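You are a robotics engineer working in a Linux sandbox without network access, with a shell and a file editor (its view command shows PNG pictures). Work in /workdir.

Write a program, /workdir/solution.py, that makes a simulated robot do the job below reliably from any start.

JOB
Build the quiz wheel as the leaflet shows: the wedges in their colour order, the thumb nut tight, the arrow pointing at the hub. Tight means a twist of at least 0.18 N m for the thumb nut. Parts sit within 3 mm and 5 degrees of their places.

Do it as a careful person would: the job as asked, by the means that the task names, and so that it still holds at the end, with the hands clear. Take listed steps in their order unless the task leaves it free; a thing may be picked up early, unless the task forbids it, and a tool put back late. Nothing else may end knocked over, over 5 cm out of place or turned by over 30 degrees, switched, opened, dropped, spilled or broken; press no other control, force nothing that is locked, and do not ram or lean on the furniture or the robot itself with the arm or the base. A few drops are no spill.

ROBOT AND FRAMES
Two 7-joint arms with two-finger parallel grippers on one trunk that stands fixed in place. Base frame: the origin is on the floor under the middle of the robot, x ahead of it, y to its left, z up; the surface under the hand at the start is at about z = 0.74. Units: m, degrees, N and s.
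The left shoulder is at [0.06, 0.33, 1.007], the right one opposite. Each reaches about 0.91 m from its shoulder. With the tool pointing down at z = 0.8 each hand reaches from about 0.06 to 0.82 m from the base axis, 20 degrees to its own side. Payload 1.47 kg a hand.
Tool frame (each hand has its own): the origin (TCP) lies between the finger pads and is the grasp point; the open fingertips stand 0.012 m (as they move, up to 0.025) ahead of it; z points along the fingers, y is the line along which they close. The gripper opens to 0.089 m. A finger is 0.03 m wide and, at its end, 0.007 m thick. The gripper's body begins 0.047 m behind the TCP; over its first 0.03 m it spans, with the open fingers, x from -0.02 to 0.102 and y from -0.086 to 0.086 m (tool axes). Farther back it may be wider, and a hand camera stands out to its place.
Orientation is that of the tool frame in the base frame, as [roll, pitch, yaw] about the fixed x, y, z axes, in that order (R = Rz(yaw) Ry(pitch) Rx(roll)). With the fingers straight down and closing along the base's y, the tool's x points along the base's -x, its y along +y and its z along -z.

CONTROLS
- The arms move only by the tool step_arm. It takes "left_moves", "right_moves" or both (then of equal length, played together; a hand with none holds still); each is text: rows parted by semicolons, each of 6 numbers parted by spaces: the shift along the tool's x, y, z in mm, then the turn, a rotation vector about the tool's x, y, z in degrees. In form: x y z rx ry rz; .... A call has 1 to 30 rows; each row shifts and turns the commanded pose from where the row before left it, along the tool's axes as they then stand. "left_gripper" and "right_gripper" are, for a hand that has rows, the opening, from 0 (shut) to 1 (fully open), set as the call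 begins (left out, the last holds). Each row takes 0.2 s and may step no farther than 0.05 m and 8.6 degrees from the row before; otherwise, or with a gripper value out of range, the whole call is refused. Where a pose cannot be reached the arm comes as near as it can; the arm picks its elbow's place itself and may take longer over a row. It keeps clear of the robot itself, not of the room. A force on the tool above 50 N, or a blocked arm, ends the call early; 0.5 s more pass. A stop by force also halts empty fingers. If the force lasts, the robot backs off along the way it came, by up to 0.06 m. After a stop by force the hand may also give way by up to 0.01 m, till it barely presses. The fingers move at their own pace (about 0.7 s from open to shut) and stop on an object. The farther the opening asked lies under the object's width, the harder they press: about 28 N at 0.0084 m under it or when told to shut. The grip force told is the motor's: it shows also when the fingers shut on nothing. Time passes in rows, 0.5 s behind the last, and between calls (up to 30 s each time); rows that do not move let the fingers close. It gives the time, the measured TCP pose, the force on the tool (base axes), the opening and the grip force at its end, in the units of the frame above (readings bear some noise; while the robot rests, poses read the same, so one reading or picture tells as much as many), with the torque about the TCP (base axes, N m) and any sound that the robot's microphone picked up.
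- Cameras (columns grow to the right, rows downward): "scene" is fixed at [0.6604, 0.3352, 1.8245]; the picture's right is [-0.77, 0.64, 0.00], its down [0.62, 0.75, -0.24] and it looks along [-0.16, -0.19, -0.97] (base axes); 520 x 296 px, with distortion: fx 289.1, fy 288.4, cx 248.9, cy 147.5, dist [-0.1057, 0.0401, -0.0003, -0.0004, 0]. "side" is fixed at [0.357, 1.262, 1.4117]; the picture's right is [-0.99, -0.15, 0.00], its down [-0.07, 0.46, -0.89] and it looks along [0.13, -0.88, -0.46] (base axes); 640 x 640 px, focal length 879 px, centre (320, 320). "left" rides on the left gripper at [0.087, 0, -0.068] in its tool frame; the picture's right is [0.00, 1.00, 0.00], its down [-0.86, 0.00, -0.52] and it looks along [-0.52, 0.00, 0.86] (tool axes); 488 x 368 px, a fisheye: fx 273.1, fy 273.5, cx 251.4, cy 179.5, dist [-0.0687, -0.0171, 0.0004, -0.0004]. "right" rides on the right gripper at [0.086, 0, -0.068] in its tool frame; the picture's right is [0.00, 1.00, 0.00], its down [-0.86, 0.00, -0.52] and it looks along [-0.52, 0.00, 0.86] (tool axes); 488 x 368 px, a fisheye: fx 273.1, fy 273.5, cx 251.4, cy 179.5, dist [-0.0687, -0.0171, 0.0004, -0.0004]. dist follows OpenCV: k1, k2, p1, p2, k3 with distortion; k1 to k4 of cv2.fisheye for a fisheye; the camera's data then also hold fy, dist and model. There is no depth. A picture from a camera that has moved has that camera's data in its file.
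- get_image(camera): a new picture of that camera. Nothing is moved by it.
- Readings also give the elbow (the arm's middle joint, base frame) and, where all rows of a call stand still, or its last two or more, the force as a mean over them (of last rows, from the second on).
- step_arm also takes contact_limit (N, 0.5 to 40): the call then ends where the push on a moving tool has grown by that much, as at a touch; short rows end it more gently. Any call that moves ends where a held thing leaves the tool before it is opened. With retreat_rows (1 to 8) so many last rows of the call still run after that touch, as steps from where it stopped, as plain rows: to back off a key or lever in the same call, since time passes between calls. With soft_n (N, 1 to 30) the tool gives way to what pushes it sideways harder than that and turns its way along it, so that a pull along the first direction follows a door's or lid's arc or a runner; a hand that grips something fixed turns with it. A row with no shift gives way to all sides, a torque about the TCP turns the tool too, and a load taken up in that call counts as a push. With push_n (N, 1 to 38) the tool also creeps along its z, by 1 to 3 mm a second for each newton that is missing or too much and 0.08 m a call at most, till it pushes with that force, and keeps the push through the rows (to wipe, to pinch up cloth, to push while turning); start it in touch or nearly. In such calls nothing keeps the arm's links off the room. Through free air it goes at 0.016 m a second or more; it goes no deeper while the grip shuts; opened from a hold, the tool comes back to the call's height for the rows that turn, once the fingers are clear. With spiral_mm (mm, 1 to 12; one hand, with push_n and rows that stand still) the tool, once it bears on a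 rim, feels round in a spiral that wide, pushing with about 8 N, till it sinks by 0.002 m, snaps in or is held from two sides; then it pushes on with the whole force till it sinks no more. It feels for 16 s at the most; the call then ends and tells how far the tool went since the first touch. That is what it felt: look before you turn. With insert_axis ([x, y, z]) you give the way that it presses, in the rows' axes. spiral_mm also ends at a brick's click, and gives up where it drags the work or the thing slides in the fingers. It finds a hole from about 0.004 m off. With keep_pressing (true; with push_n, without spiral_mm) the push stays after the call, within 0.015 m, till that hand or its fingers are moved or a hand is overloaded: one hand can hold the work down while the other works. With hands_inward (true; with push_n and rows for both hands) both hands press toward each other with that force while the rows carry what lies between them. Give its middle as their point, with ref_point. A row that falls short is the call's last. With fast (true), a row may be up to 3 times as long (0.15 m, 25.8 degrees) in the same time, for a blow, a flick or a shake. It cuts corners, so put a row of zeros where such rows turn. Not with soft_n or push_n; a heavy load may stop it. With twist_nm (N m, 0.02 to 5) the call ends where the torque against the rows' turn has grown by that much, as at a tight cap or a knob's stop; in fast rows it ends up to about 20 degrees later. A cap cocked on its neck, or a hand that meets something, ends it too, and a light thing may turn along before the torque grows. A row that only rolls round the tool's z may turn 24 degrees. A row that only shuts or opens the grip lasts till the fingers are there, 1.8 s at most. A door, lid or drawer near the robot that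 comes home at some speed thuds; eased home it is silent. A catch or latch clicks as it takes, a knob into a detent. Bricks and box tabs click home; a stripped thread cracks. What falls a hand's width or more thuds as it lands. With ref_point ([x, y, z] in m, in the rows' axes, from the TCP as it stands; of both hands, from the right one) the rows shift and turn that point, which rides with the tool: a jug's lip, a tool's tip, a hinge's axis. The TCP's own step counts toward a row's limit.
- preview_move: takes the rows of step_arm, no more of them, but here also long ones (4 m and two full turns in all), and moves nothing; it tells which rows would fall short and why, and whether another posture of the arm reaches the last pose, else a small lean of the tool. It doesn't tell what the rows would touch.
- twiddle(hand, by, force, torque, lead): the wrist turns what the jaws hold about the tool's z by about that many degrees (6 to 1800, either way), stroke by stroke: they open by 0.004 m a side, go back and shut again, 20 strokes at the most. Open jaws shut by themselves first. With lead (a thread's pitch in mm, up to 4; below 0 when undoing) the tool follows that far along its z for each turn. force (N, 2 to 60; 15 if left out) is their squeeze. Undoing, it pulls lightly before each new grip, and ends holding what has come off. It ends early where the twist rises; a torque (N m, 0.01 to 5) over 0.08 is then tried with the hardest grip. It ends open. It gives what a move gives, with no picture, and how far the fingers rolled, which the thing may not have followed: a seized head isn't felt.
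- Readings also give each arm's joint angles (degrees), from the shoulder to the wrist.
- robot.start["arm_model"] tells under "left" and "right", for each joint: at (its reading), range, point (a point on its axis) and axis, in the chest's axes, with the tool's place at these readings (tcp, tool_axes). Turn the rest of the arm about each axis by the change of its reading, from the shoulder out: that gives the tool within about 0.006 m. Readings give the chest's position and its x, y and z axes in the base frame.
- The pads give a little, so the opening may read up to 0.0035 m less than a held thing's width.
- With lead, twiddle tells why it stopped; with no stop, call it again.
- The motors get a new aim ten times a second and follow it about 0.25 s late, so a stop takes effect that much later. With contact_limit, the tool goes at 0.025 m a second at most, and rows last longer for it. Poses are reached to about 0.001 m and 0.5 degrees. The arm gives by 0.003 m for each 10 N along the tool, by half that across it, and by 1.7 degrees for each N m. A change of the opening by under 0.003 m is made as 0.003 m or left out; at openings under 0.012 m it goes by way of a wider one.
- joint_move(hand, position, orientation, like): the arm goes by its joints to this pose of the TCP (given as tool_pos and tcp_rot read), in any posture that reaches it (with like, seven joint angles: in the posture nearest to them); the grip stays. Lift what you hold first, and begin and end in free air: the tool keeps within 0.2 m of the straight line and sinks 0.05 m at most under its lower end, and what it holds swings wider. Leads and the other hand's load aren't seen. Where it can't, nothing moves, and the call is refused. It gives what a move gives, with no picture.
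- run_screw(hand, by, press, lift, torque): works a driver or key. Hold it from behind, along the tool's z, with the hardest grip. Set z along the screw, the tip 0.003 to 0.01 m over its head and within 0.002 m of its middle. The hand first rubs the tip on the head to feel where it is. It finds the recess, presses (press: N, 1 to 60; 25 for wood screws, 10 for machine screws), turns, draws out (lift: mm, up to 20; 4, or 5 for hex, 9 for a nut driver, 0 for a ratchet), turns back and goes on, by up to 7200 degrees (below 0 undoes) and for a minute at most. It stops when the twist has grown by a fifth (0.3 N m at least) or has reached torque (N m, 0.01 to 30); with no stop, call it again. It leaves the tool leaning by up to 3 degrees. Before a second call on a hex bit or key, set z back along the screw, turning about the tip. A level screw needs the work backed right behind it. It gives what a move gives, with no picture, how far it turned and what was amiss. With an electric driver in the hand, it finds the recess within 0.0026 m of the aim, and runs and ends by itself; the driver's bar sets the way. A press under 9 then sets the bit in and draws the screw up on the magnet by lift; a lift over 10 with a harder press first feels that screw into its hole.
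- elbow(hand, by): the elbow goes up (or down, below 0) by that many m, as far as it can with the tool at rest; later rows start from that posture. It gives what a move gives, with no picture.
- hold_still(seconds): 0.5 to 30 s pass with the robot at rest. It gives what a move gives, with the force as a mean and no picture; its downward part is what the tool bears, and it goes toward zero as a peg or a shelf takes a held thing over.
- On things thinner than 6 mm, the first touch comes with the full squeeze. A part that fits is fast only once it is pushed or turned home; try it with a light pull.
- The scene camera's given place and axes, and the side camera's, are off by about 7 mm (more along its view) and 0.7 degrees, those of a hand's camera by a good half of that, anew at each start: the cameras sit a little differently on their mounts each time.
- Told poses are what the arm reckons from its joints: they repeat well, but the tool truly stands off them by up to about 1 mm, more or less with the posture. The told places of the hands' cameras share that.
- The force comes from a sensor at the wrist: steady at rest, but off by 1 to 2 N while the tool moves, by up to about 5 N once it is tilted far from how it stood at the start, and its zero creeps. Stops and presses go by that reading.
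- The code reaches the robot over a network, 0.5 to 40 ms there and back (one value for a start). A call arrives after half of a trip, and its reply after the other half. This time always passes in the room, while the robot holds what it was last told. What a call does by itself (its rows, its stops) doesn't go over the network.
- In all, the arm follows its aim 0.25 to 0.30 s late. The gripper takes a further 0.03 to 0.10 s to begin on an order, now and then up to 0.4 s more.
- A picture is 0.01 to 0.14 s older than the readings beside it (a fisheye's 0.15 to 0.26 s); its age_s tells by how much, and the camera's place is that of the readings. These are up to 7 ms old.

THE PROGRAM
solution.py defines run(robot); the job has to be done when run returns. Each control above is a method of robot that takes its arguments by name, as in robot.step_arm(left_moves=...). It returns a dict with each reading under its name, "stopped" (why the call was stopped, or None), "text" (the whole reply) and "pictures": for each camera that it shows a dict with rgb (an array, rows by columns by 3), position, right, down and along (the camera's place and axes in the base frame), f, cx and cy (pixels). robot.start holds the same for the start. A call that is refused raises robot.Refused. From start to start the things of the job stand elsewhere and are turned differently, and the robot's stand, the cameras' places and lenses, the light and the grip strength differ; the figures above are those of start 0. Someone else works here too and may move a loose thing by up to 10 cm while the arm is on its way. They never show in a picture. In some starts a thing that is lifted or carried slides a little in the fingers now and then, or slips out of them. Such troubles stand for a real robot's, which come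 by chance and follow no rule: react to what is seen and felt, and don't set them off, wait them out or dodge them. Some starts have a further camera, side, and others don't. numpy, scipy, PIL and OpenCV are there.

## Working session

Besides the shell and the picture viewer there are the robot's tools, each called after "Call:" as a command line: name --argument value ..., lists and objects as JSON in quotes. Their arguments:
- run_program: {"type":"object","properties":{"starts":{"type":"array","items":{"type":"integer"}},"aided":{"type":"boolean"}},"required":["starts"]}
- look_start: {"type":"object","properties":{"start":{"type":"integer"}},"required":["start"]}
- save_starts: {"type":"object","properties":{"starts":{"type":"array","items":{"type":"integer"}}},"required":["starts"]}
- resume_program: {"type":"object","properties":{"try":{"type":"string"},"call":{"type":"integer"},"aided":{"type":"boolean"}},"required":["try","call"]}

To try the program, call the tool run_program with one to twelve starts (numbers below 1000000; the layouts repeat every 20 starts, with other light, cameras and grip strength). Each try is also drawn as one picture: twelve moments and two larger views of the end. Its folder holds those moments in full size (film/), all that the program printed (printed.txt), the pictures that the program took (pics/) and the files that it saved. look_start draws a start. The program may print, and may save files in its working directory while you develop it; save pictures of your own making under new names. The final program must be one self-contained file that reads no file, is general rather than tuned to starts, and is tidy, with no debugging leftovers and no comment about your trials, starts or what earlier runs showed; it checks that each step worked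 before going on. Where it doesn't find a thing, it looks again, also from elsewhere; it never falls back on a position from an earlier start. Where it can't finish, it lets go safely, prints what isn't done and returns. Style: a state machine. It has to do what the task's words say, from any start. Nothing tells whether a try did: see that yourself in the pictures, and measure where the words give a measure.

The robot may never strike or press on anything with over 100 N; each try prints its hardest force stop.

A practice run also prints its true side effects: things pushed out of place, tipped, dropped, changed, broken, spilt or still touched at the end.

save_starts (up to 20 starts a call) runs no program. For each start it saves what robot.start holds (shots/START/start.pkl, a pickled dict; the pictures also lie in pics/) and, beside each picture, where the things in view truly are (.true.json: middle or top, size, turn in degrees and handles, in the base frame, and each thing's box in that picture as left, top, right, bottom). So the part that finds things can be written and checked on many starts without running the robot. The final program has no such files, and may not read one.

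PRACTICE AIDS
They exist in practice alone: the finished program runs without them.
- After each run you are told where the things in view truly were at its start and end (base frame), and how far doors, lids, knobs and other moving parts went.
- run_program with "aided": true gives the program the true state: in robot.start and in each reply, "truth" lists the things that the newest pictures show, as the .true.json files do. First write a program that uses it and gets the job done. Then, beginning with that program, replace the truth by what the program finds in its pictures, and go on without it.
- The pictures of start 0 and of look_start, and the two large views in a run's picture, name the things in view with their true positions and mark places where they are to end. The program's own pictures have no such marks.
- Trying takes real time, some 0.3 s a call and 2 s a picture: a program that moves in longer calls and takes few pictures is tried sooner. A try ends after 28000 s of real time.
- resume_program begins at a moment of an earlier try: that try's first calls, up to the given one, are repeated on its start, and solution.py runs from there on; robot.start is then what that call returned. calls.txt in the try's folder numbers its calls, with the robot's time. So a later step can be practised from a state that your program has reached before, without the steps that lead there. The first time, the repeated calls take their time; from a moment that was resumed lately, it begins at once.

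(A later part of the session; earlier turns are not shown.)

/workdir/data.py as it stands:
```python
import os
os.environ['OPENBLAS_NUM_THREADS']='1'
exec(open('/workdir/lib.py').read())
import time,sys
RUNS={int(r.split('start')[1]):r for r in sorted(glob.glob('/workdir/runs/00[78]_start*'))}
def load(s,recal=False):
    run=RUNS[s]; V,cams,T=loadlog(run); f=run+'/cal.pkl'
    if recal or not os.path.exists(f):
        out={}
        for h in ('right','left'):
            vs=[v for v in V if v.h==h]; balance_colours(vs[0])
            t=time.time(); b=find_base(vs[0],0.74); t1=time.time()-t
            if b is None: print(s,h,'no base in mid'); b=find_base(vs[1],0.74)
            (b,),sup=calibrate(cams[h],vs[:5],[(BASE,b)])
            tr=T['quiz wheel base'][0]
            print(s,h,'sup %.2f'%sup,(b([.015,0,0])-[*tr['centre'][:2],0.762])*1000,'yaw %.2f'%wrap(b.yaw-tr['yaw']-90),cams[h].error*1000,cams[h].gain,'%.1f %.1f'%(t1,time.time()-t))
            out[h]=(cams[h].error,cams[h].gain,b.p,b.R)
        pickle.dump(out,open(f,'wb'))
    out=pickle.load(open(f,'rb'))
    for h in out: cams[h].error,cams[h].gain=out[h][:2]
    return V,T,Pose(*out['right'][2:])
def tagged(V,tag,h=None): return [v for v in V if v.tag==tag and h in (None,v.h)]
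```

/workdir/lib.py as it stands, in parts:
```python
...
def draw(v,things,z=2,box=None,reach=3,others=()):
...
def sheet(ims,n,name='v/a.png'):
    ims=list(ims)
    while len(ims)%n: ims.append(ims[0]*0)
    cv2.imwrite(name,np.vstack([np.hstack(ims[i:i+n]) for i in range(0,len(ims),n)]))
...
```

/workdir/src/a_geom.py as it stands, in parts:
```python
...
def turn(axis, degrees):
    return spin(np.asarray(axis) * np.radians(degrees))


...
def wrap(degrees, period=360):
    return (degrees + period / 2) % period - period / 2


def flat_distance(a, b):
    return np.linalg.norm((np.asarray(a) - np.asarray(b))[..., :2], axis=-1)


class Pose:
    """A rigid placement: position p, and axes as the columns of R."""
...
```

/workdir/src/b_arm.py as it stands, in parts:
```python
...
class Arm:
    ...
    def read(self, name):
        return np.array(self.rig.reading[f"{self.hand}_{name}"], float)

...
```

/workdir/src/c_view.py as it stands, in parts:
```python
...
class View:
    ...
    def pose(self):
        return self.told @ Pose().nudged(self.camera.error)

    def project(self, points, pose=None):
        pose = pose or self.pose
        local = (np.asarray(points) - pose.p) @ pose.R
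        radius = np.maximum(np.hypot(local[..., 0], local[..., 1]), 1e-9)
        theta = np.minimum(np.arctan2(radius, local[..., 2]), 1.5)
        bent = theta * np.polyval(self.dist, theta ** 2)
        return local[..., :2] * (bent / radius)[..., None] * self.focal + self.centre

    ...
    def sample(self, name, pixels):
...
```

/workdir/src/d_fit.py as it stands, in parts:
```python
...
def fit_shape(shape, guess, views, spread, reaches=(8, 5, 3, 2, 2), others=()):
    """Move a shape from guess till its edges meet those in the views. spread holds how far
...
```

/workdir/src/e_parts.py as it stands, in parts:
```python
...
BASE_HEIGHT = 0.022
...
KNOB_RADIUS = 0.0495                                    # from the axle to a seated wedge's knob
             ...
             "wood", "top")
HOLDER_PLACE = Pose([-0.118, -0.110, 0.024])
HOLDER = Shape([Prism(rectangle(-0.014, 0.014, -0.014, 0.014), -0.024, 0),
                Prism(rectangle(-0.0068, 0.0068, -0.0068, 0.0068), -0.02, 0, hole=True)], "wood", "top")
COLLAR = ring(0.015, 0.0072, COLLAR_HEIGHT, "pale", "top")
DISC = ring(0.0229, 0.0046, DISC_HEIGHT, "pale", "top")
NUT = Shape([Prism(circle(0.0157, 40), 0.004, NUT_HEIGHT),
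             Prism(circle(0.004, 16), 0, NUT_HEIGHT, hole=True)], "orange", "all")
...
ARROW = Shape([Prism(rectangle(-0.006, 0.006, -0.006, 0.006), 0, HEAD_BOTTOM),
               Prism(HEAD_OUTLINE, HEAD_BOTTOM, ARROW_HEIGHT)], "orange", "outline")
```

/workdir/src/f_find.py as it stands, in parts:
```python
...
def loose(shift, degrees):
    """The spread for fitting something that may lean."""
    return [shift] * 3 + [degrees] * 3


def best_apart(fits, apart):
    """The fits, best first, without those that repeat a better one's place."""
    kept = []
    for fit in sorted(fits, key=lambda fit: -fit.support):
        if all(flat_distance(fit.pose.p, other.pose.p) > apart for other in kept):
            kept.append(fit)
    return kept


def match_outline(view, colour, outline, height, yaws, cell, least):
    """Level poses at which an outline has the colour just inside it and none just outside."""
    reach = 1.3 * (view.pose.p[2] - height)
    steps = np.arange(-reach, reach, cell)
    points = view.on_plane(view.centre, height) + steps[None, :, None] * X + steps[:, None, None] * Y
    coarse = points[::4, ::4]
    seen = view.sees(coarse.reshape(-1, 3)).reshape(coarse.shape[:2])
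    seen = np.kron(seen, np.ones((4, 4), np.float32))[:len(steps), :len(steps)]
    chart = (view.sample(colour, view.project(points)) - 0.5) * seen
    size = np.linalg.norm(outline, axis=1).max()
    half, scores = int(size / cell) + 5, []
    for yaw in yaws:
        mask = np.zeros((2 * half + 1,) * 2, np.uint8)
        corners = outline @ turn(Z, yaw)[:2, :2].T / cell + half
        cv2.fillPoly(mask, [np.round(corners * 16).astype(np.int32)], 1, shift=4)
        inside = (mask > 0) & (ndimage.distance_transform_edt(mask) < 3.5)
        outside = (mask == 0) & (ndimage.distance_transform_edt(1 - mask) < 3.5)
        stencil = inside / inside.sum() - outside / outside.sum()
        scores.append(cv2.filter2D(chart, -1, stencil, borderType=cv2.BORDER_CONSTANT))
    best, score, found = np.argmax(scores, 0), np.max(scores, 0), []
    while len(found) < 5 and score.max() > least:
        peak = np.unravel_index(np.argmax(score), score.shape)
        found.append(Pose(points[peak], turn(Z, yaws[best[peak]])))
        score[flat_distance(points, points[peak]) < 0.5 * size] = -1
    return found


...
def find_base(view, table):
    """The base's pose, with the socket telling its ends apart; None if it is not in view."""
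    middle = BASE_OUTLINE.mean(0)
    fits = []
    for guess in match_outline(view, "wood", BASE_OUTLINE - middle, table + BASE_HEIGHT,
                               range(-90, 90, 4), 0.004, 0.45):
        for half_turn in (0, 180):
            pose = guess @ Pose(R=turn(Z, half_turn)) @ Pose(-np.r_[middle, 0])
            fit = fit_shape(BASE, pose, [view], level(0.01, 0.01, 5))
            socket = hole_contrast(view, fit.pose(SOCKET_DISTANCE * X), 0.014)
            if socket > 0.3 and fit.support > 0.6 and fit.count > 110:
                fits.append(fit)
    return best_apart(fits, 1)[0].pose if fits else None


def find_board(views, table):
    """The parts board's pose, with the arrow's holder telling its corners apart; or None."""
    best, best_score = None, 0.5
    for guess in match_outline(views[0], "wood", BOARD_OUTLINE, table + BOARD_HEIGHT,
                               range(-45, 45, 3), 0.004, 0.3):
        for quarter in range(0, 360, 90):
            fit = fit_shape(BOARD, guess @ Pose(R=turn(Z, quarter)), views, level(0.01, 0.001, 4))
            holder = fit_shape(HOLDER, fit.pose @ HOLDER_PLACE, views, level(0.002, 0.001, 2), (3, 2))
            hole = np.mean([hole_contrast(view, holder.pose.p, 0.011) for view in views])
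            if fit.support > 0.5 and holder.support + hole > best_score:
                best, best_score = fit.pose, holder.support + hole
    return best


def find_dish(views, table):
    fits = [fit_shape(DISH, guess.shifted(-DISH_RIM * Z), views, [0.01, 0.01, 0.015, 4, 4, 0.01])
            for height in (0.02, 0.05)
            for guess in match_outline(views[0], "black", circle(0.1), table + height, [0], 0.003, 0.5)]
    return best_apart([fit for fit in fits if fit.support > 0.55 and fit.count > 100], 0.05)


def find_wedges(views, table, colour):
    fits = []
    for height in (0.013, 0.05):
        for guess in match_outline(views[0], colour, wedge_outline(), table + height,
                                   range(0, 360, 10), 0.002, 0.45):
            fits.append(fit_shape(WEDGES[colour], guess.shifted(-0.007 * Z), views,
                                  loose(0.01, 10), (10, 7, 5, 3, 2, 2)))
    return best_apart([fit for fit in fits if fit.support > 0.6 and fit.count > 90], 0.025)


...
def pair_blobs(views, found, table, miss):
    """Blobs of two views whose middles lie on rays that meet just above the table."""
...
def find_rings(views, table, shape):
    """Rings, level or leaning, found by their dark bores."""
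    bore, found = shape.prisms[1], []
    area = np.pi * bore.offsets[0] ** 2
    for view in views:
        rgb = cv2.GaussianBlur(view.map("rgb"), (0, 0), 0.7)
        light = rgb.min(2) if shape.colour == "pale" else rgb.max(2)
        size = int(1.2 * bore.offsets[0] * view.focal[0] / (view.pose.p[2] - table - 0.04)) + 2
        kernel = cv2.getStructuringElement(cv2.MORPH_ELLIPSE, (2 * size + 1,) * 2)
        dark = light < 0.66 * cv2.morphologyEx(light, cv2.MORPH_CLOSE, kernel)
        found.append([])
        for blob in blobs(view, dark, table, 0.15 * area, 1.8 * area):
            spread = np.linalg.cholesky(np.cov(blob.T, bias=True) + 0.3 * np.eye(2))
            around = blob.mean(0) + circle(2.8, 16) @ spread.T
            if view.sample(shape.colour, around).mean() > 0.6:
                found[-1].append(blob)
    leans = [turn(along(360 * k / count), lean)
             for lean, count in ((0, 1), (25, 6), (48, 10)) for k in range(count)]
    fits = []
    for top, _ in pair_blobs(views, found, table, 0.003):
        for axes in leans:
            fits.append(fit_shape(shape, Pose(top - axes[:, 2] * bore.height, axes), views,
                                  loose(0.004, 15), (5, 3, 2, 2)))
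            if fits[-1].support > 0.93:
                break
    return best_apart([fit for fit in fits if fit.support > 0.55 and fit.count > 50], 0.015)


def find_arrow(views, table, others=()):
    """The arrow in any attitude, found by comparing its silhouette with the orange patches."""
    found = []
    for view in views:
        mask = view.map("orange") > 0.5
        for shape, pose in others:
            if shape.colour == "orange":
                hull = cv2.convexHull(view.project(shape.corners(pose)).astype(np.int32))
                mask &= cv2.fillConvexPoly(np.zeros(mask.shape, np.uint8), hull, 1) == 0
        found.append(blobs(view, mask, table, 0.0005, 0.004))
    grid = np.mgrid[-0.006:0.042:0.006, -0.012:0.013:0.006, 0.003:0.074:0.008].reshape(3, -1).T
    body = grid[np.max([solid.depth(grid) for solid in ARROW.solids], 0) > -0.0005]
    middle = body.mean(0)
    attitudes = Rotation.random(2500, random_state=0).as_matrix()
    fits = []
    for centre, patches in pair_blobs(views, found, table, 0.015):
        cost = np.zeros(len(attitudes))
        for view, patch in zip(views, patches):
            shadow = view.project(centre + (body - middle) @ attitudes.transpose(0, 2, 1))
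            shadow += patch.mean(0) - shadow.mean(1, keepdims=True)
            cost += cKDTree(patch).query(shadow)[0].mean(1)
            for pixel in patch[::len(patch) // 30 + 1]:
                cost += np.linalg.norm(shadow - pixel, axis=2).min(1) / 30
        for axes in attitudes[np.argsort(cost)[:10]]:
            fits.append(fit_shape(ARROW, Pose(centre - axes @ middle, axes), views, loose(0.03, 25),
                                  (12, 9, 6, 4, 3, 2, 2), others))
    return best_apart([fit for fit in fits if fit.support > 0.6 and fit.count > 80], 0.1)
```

```bash
cd /workdir && sed -i 's/Pose(\[-0.118, -0.110, 0.024\])/Pose([-0.118, -0.115, 0.024])/; s/rectangle(-0.0068, 0.0068, -0.0068, 0.0068)/rectangle(-0.0063, 0.0063, -0.0063, 0.0063)/' src/e_parts.py && cat > t9.py <<'E'
exec(open('data.py').read())
ims=[]; W={}
for s in sorted(RUNS):
    V,T,b=load(s); tb=b.p[2]-BASE_HEIGHT; ov=tagged(V,'over','right'); p=find_board(ov,tb); n='arrow pointer'; tr=T[n][0]
    W[s]=dict(base=b,board=p,table=tb)
    for k,sh in (('bearing collar',COLLAR),('hub disc',DISC),('thumb nut',NUT)): W[s][k]=find_rings(tagged(V,k),tb,sh)[0].pose
    W[s]['wheel dish']=find_dish(tagged(V,'wheel dish'),tb)[0].pose
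    oth=[(HOLDER,p@HOLDER_PLACE),(NUT,W[s]['thumb nut'])]
    line='%2d t%2d yaw %.0f'%(s,tr['tilt'],p.yaw)
    for vs in (ov,tagged(V,n)):
        t=time.time(); F=find_arrow(vs,tb,oth); line+=' || %.1fs'%(time.time()-t)
        for x in F[:3]: line+=' %s t%.0f s%.2f n%d;'%(np.round((x.pose([.017,0,.037])-tr['centre'])*1000,1),x.pose.tilt,x.support,x.count)
    if F:
        W[s][n]=F[0].pose; ims+=[draw(v,[(ARROW,F[0].pose)],z=2,box=120,others=oth) for v in vs]
    print(line)
sheet(ims,6)
pickle.dump({s:{k:(v.p,v.R) if isinstance(v,Pose) else v for k,v in w.items()} for s,w in W.items()},open('world.pkl','wb'))
E
cat > t10.py <<'E'
exec(open('data.py').read())
for s in sorted(RUNS):
    V,T,b=load(s); tb=b.p[2]-BASE_HEIGHT
    L=[v for v in V if v.h=='left']
    for name,vs in (('over',L[5:7]),('c1',L[7:9]),('c2',L[9:11])):
        line='%2d %s'%(s,name); t=time.time()
        for c in ('green','red','yellow','blue'):
            if name!='over' and c not in vs[0].tag: continue
            tr=T[c+' wedge']
            for x in find_wedges(vs,tb,c):
                ce=x.pose([.058-KNOB_RADIUS,0,.013]); q=min(tr,key=lambda q:np.linalg.norm(ce-q['centre']))
                e=(ce-q['centre'])*1000
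                line+=' | %s %s y%.0f t%.0f/%d s%.2f'%(c[0],np.round(e,1) if name!='over' else np.linalg.norm(e).round(),wrap(x.pose.yaw-q['yaw']-90),x.pose.tilt,q['tilt'],x.support)
        print(line,'%.1fs'%(time.time()-t))
E
(python3 t9.py > o9.txt 2>&1 &) ; python3 t10.py; sleep 20; cat o9.txt
```

```text
 0 over | g 3.0 y-0 t3/0 s0.98 | g 3.0 y0 t5/0 s0.91 | r 2.0 y-1 t13/9 s0.96 | r 2.0 y-0 t4/0 s0.93 | r 16.0 y115 t33/9 s0.63 | y 1.0 y-0 t2/0 s0.93 | y 8.0 y1 t4/0 s0.89 | y 22.0 y-136 t27/0 s0.81 | b 3.0 y0 t3/0 s0.95 | b 4.0 y-1 t4/0 s0.93 26.9s
 0 c1 | r [1.3 1.2 0.2] y-1 t10/9 s0.97 1.7s
 0 c2 | y [1.3 2.  0.7] y0 t0/0 s0.98 | y [1.6 0.8 0.6] y0 t0/0 s0.85 2.5s
 1 over | g 1.0 y-0 t1/0 s0.97 | g 2.0 y-0 t1/0 s0.94 | r 2.0 y-1 t12/11 s0.98 | r 2.0 y-0 t2/0 s0.96 | r 27.0 y-114 t29/0 s0.67 | y 4.0 y0 t9/0 s0.96 | y 6.0 y-0 t5/0 s0.93 | y 29.0 y-130 t22/0 s0.68 | y 18.0 y109 t24/0 s0.66 | b 2.0 y-0 t2/0 s1.00 | b 1.0 y-0 t2/0 s0.98 | b 20.0 y117 t30/0 s0.64 27.8s
 1 c1 | r [ 0.1 -0.4 -0.3] y-1 t12/11 s0.98 1.7s
 1 c2 | b [ 0.8 -1.3  0.2] y-0 t0/0 s0.98 | b [-0.7 -0.6 -0.2] y-1 t2/0 s0.97 2.2s
 2 over | g 2.0 y-0 t2/0 s0.99 | r 2.0 y-0 t4/0 s1.00 | y 1.0 y-0 t1/0 s0.96 | y 6.0 y-1 t2/0 s0.88 | b 1.0 y-0 t1/0 s1.00 | b 1.0 y-1 t1/0 s0.98 26.3s
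 2 c1 | b [0.7 0.8 0.8] y-0 t1/0 s0.99 | b [0.2 1.6 0.1] y-1 t1/0 s0.96 2.0s
 2 c2 | y [ 0.2  1.4 -0.1] y-0 t0/0 s0.99 2.6s
 3 over | g 2.0 y0 t3/0 s0.98 | g 2.0 y0 t1/0 s0.95 | r 3.0 y1 t2/0 s0.99 | r 1.0 y0 t11/8 s0.97 | r 20.0 y-125 t23/0 s0.61 | y 2.0 y0 t2/0 s0.96 | y 5.0 y-0 t2/0 s0.95 | y 20.0 y-105 t23/0 s0.63 | b 2.0 y1 t2/0 s0.98 | b 2.0 y0 t3/0 s0.98 26.9s
 3 c1 | r [ 0.2 -0.6  0.5] y1 t9/8 s0.88 2.0s
 3 c2 | y [ 0.6 -1.3  0.7] y1 t0/0 s0.98 | y [ 2.5 -0.9  1.8] y1 t2/0 s0.72 2.1s
 4 over | g 0.0 y0 t2/0 s0.99 | g 1.0 y-0 t1/0 s0.97 | r 2.0 y-0 t10/8 s1.00 | r 2.0 y-0 t2/0 s0.99 | y 2.0 y-1 t1/0 s0.98 | y 2.0 y-0 t0/0 s0.94 | y 20.0 y-104 t25/0 s0.68 | b 2.0 y0 t1/0 s0.99 | b 1.0 y-0 t1/0 s0.99 26.3s
 4 c1 | r [-0.9 -1.1 -0.4] y-0 t10/8 s0.95 2.1s
 4 c2 | b [-1.3 -0.5 -0.7] y-0 t1/0 s0.99 | b [-1.4 -0.3 -1. ] y-0 t1/0 s0.96 2.4s
 5 over | g 1.0 y-0 t1/0 s0.97 | r 1.0 y-0 t3/0 s0.99 | y 2.0 y-0 t3/0 s0.96 | y 4.0 y-1 t5/0 s0.95 | y 22.0 y122 t21/0 s0.61 | b 2.0 y-0 t1/0 s0.98 | b 2.0 y0 t2/0 s0.97 26.8s
 5 c1 | g [ 1.  -1.7  0.8] y0 t2/0 s0.98 | g [1.4 0.2 0.4] y-1 t11/9 s0.96 1.9s
 5 c2 | b [0.6 0.2 0.9] y0 t1/0 s0.99 | b [ 1.2 -0.5  1.4] y-0 t2/0 s0.98 2.4s
 7 over | g 2.0 y0 t2/0 s0.98 | g 2.0 y-0 t2/0 s0.90 | r 2.0 y1 t3/0 s0.98 | r 1.0 y0 t2/0 s0.98 | y 2.0 y-1 t2/0 s0.98 | y 3.0 y-2 t3/0 s0.87 | b 1.0 y-0 t1/0 s1.00 | b 1.0 y0 t2/0 s0.99 27.2s
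 7 c1 | y [ 0.3  2.3 -0.6] y-0 t0/0 s1.00 | y [ 0.7  1.1 -0.4] y-1 t1/0 s0.86 2.1s
 7 c2 | b [0.6 1.1 0.2] y-0 t1/0 s1.00 | b [-0.3  1.7  0. ] y0 t1/0 s0.95 2.0s
 8 over | g 2.0 y-0 t1/0 s0.99 | g 3.0 y1 t2/0 s0.97 | r 2.0 y-0 t1/0 s0.98 | y 3.0 y-1 t1/0 s0.98 | y 3.0 y0 t1/0 s0.89 | y 12.0 y123 t22/0 s0.74 | b 2.0 y0 t1/0 s0.99 | b 2.0 y-0 t2/0 s0.97 27.8s
 8 c1 | r [-1.7  1.5  0.1] y0 t12/11 s0.91 1.6s
 8 c2 | b [-0.8  1.4  0.1] y0 t1/0 s0.99 | b [-1.4  2.  -0.1] y-0 t0/0 s0.97 1.9s
10 over | g 1.0 y-0 t1/0 s0.96 | g 2.0 y0 t3/0 s0.94 | r 3.0 y-0 t1/0 s1.00 | r 1.0 y-0 t3/0 s0.98 | y 1.0 y-0 t1/0 s0.95 | y 5.0 y0 t4/0 s0.73 | b 1.0 y0 t2/0 s0.98 | b 1.0 y0 t1/0 s0.97 26.2s
10 c1 | y [-0.4  0.3  0. ] y-0 t1/0 s0.96 | y [ 0.1 -0.2  0. ] y-0 t1/0 s0.82 1.7s
10 c2 | b [-1.4  0.4 -0.3] y0 t1/0 s0.97 | b [-0.7  0.4  0.1] y-0 t1/0 s0.96 1.8s
11 over | g 2.0 y0 t10/8 s0.98 | g 3.0 y-0 t1/0 s0.96 | r 4.0 y-0 t1/0 s0.98 | r 2.0 y-1 t12/9 s0.97 | y 5.0 y-0 t2/0 s0.97 | y 4.0 y0 t2/0 s0.96 | y 21.0 y-106 t22/0 s0.69 | y 20.0 y121 t17/0 s0.60 | b 2.0 y1 t1/0 s0.99 | b 3.0 y-0 t2/0 s0.97 28.7s
11 c1 | r [ 1.3 -1.2  1. ] y-1 t9/9 s0.96 1.8s
11 c2 | g [ 1.7 -0.5  0.3] y0 t8/8 s0.97 | g [-1.7 -3.7 -1.2] y2 t6/0 s0.84 1.7s
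12 over | g 1.0 y-0 t2/0 s0.97 | g 2.0 y0 t3/0 s0.92 | r 2.0 y-0 t1/0 s0.98 | r 2.0 y-0 t2/0 s0.96 | y 4.0 y1 t1/0 s0.97 | y 3.0 y-0 t11/0 s0.87 | y 20.0 y-121 t21/0 s0.69 | y 15.0 y113 t19/0 s0.68 | y 22.0 y126 t21/0 s0.64 | b 1.0 y-0 t2/0 s0.99 | b 3.0 y1 t5/0 s0.99 26.0s
12 c1 | y [-1.   0.3  0. ] y1 t1/0 s0.97 | y [-0.7  0.1 -0.2] y1 t2/0 s0.78 2.3s
12 c2 | b [-1.7  0.1 -0.5] y-0 t1/0 s0.97 | b [-0.7  0.4 -0.1] y0 t2/0 s0.93 2.1s
15 over | g 2.0 y-0 t0/0 s0.98 | g 2.0 y-1 t1/0 s0.95 | r 2.0 y-1 t3/0 s0.99 | r 2.0 y0 t3/0 s0.98 | y 4.0 y-0 t2/0 s0.96 | y 5.0 y1 t1/0 s0.87 | b 2.0 y0 t2/0 s0.98 | b 2.0 y-1 t1/0 s0.97 29.1s
15 c1 | y [-2.   0.3 -0.6] y-0 t0/0 s0.96 | y [-2.2 -1.  -0.3] y-0 t1/0 s0.88 2.1s
15 c2 | b [-1.4 -0.1 -0.1] y0 t1/0 s0.96 | b [-2.3  0.2 -0.3] y-0 t1/0 s0.95 2.1s
16 over | g 1.0 y0 t9/8 s0.99 | g 1.0 y0 t0/0 s0.98 | g 11.0 y-133 t23/8 s0.65 | r 1.0 y-1 t2/0 s1.00 | r 2.0 y1 t2/0 s0.98 | y 3.0 y0 t1/0 s0.96 | y 2.0 y0 t0/0 s0.93 | b 1.0 y1 t2/0 s0.99 | b 1.0 y-0 t0/0 s0.98 26.1s
16 c1 | g [ 0.2 -0.7  0.3] y0 t8/8 s0.99 | g [ 0.8 -1.4  0.6] y0 t1/0 s0.97 1.9s
16 c2 | y [0.4 0.3 0.8] y1 t0/0 s0.99 | y [0.7 0.3 0.6] y0 t0/0 s0.97 2.0s
17 over | g 3.0 y0 t3/0 s0.98 | g 2.0 y-1 t2/0 s0.97 | r 2.0 y-0 t4/0 s0.98 | r 2.0 y0 t3/0 s0.97 | r 17.0 y112 t24/0 s0.61 | y 6.0 y-3 t8/0 s0.87 | y 7.0 y-1 t2/0 s0.80 | y 20.0 y-107 t22/0 s0.62 | b 2.0 y-1 t2/0 s0.99 | b 2.0 y-0 t3/0 s0.98 28.0s
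17 c1 | b [-1.4 -0.5 -0.5] y-1 t0/0 s0.98 | b [ 0.7 -1.1 -0.4] y-0 t1/0 s0.96 2.1s
17 c2 | y [-0.6 -0.3 -0.2] y-0 t1/0 s0.87 | y [ 1.  -0.9 -0.4] y0 t1/0 s0.80 2.0s
 0 t99 yaw -1 || 3.1s [ 0.1  0.8 -0.8] t99 s0.98 n227; || 3.5s [-0.6  0.7 -0.4] t100 s0.94 n270;
 1 t96 yaw 5 || 3.1s [-1.5  1.5 -1.9] t95 s0.96 n265; || 3.3s [-0.6  0.7 -0.6] t96 s0.92 n272;
 2 t59 yaw 4 || 5.3s [ 23.2 -12.7  36.6] t151 s0.73 n81; || 3.3s [-1.1  0.1 -0.1] t59 s0.93 n265;
 3 t 2 yaw -3 || 2.7s [10.5 11.5 54.3] t151 s0.65 n151; || 3.0s
 4 t29 yaw -0 || 2.9s || 2.9s [0.5 1.  0.1] t28 s0.91 n194;
 5 t83 yaw 1 || 3.7s [-0.6  1.   0.8] t84 s0.97 n272; || 3.5s [-0.8  0.3 -0.1] t83 s0.95 n273;
 7 t 2 yaw 2 || 3.4s [ 8.3  6.2 57.5] t159 s0.76 n127; || 2.8s
 8 t72 yaw -0 || 3.2s [-0.3 -0.6 -0.6] t70 s0.91 n265; || 3.6s [-1.  -1.2 -0.1] t72 s0.89 n280;
10 t72 yaw -2 || 2.8s [-0.3 -0.4 -2.6] t71 s0.94 n263; || 3.1s [ 0.3  0.9 -1.2] t71 s0.95 n268;
11 t 2 yaw -0 || 2.8s [-4.7  4.8 -0.6] t7 s0.88 n111; || 3.3s
12 t96 yaw -3 || 3.0s [ 0.2 -1.6 -0.3] t95 s0.92 n242; || 3.3s [-0.3 -1.  -0.8] t96 s0.95 n272;
15 t90 yaw -0 || 3.1s [ 1.2 -0.7  0.2] t91 s0.91 n262; || 3.5s [ 0.7 -0.7 -0.6] t89 s0.89 n280;
16 t72 yaw 0 || 3.0s [-0.8  0.7 -0.9] t71 s0.97 n266; || 3.3s [-0.5  1.  -0.7] t71 s0.93 n266;
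17 t97 yaw 3 || 3.2s [-1.1  2.7 -2.6] t95 s0.93 n270; || 3.4s [-0.4  1.2 -0.9] t97 s0.91 n272;
```

```bash
cd /workdir && python3 - <<'E'
s=open('src/f_find.py').read()
s=s.replace('''def best_apart(fits, apart):
    """The fits, best first, without those that repeat a better one's place."""
    kept = []
    for fit in sorted(fits, key=lambda fit: -fit.support):
        if all(flat_distance(fit.pose.p, other.pose.p) > apart for other in kept):
            kept.append(fit)
    return kept


def match_outline(view, colour, outline, height, yaws, cell, least):
    """Level poses at which an outline has the colour just inside it and none just outside."""
    reach = 1.3 * (view.pose.p[2] - height)
    steps = np.arange(-reach, reach, cell)
''','''def best_apart(fits, apart, count):
    """The likely fits that rest on so many edge points, best first, one to a place."""
    kept = []
    for fit in sorted(fits, key=lambda fit: -fit.support):
        if (fit.support > 0.5 and fit.count > count
                and all(flat_distance(fit.pose.p, other.pose.p) > apart for other in kept)):
            kept.append(fit)
    return kept


def match_outline(view, colour, outline, height, yaws, least):
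    """Level poses at which an outline has the colour just inside it and none just outside."""
    cell = (view.pose.p[2] - height) / 90
    steps = np.arange(-120, 120) * cell
''')
s=s.replace('''    seen = np.kron(seen, np.ones((4, 4), np.float32))[:len(steps), :len(steps)]
    chart = (view.sample(colour, view.project(points)) - 0.5) * seen
''','''    chart = (view.sample(colour, view.project(points)) - 0.5) * np.kron(seen, np.ones((4, 4)))
''')
s=s.replace("range(-90, 90, 4), 0.004, 0.45)","range(-90, 90, 4), 0.45)").replace("range(-45, 45, 3), 0.004, 0.3)","range(-45, 45, 3), 0.3)")
s=s.replace("[0], 0.003, 0.5)","[0], 0.5)").replace("range(0, 360, 10), 0.002, 0.45)","range(0, 360, 10), 0.45)")
s=s.replace('''            if socket > 0.3 and fit.support > 0.6 and fit.count > 110:
                fits.append(fit)
    return best_apart(fits, 1)[0].pose if fits else None''','''            if socket > 0.3 and fit.support > 0.7:
                fits.append(fit)
    return next((fit.pose for fit in best_apart(fits, 0.1, 110)), None)''')
s=s.replace("best_apart([fit for fit in fits if fit.support > 0.55 and fit.count > 100], 0.05)","best_apart(fits, 0.05, 100)")
s=s.replace("best_apart([fit for fit in fits if fit.support > 0.6 and fit.count > 90], 0.025)","best_apart(fits, 0.035, 90)")
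s=s.replace("best_apart([fit for fit in fits if fit.support > 0.55 and fit.count > 50], 0.015)","best_apart(fits, 0.015, 50)")
s=s.replace("best_apart([fit for fit in fits if fit.support > 0.6 and fit.count > 80], 0.1)","best_apart(fits, 0.1, 80)")
s=s.replace('''    fits = []
    for centre, patches in pair_blobs(views, found, table, 0.015):''','''    guesses = [pose @ Pose(-0.022 * Z, turn(Z, yaw))
               for shape, pose in others if shape is HOLDER for yaw in range(0, 360, 90)]
    for centre, patches in pair_blobs(views, found, table, 0.015):''')
s=s.replace('''        for axes in attitudes[np.argsort(cost)[:10]]:
            fits.append(fit_shape(ARROW, Pose(centre - axes @ middle, axes), views, loose(0.03, 25),
                                  (12, 9, 6, 4, 3, 2, 2), others))
''','''        guesses += [Pose(centre - axes @ middle, axes) for axes in attitudes[np.argsort(cost)[:10]]]
    fits = [fit_shape(ARROW, guess, views, loose(0.03, 25), (12, 9, 6, 4, 3, 2, 2), others)
            for guess in guesses]
''')
open('src/f_find.py','w').write(s)
E
python3 t9.py | cut -c1-150
```

```text
 0 t99 yaw -1 || 2.8s [ 0.1  0.8 -0.8] t99 s0.98 n227; || 2.9s [-0.6  0.7 -0.4] t100 s0.94 n270;
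 1 t96 yaw 5 || 2.9s [-1.5  1.5 -1.9] t95 s0.96 n265; || 4.0s [-0.6  0.7 -0.6] t96 s0.92 n272;
 2 t59 yaw 4 || 5.0s [ 23.2 -12.7  36.6] t151 s0.73 n81; || 4.2s [-1.1  0.1 -0.1] t59 s0.93 n265;
 3 t 2 yaw -3 || 2.9s [0.6 0.  0.7] t2 s0.95 n148; || 3.3s [ 0.6  0.2 -1.3] t2 s0.97 n170;
 4 t29 yaw -0 || 3.0s || 4.0s [0.5 1.  0.1] t28 s0.91 n194;
 5 t83 yaw 1 || 4.0s [-0.6  1.   0.8] t84 s0.97 n272; || 3.7s [-0.8  0.3 -0.1] t83 s0.95 n273;
 7 t 2 yaw 2 || 3.7s [-0.8  0.3 -0.1] t1 s0.93 n121; || 4.9s [-1. -1. -0.] t1 s0.90 n166;
 8 t72 yaw -0 || 3.1s [-0.3 -0.6 -0.6] t70 s0.91 n265; || 3.0s [-1.  -1.2 -0.1] t72 s0.89 n280;
10 t72 yaw -2 || 3.3s [-0.3 -0.4 -2.6] t71 s0.94 n263; || 3.6s [ 0.3  0.9 -1.2] t71 s0.95 n268;
11 t 2 yaw -0 || 3.7s [-1.6  1.9  0.5] t2 s0.92 n122; || 4.1s [-1.3  0.7  0.3] t1 s0.88 n168;
12 t96 yaw -3 || 3.5s [ 0.2 -1.6 -0.3] t95 s0.92 n242; || 4.4s [-0.3 -1.  -0.8] t96 s0.95 n272;
15 t90 yaw -0 || 3.6s [ 1.2 -0.7  0.2] t91 s0.91 n262; || 4.3s [ 0.7 -0.7 -0.6] t89 s0.89 n280;
16 t72 yaw 0 || 3.7s [-0.8  0.7 -0.9] t71 s0.97 n266; || 4.0s [-0.5  1.  -0.7] t71 s0.93 n266;
17 t97 yaw 3 || 4.5s [-1.1  2.7 -2.6] t95 s0.93 n270; || 3.8s [-0.4  1.2 -0.9] t97 s0.91 n272;
```

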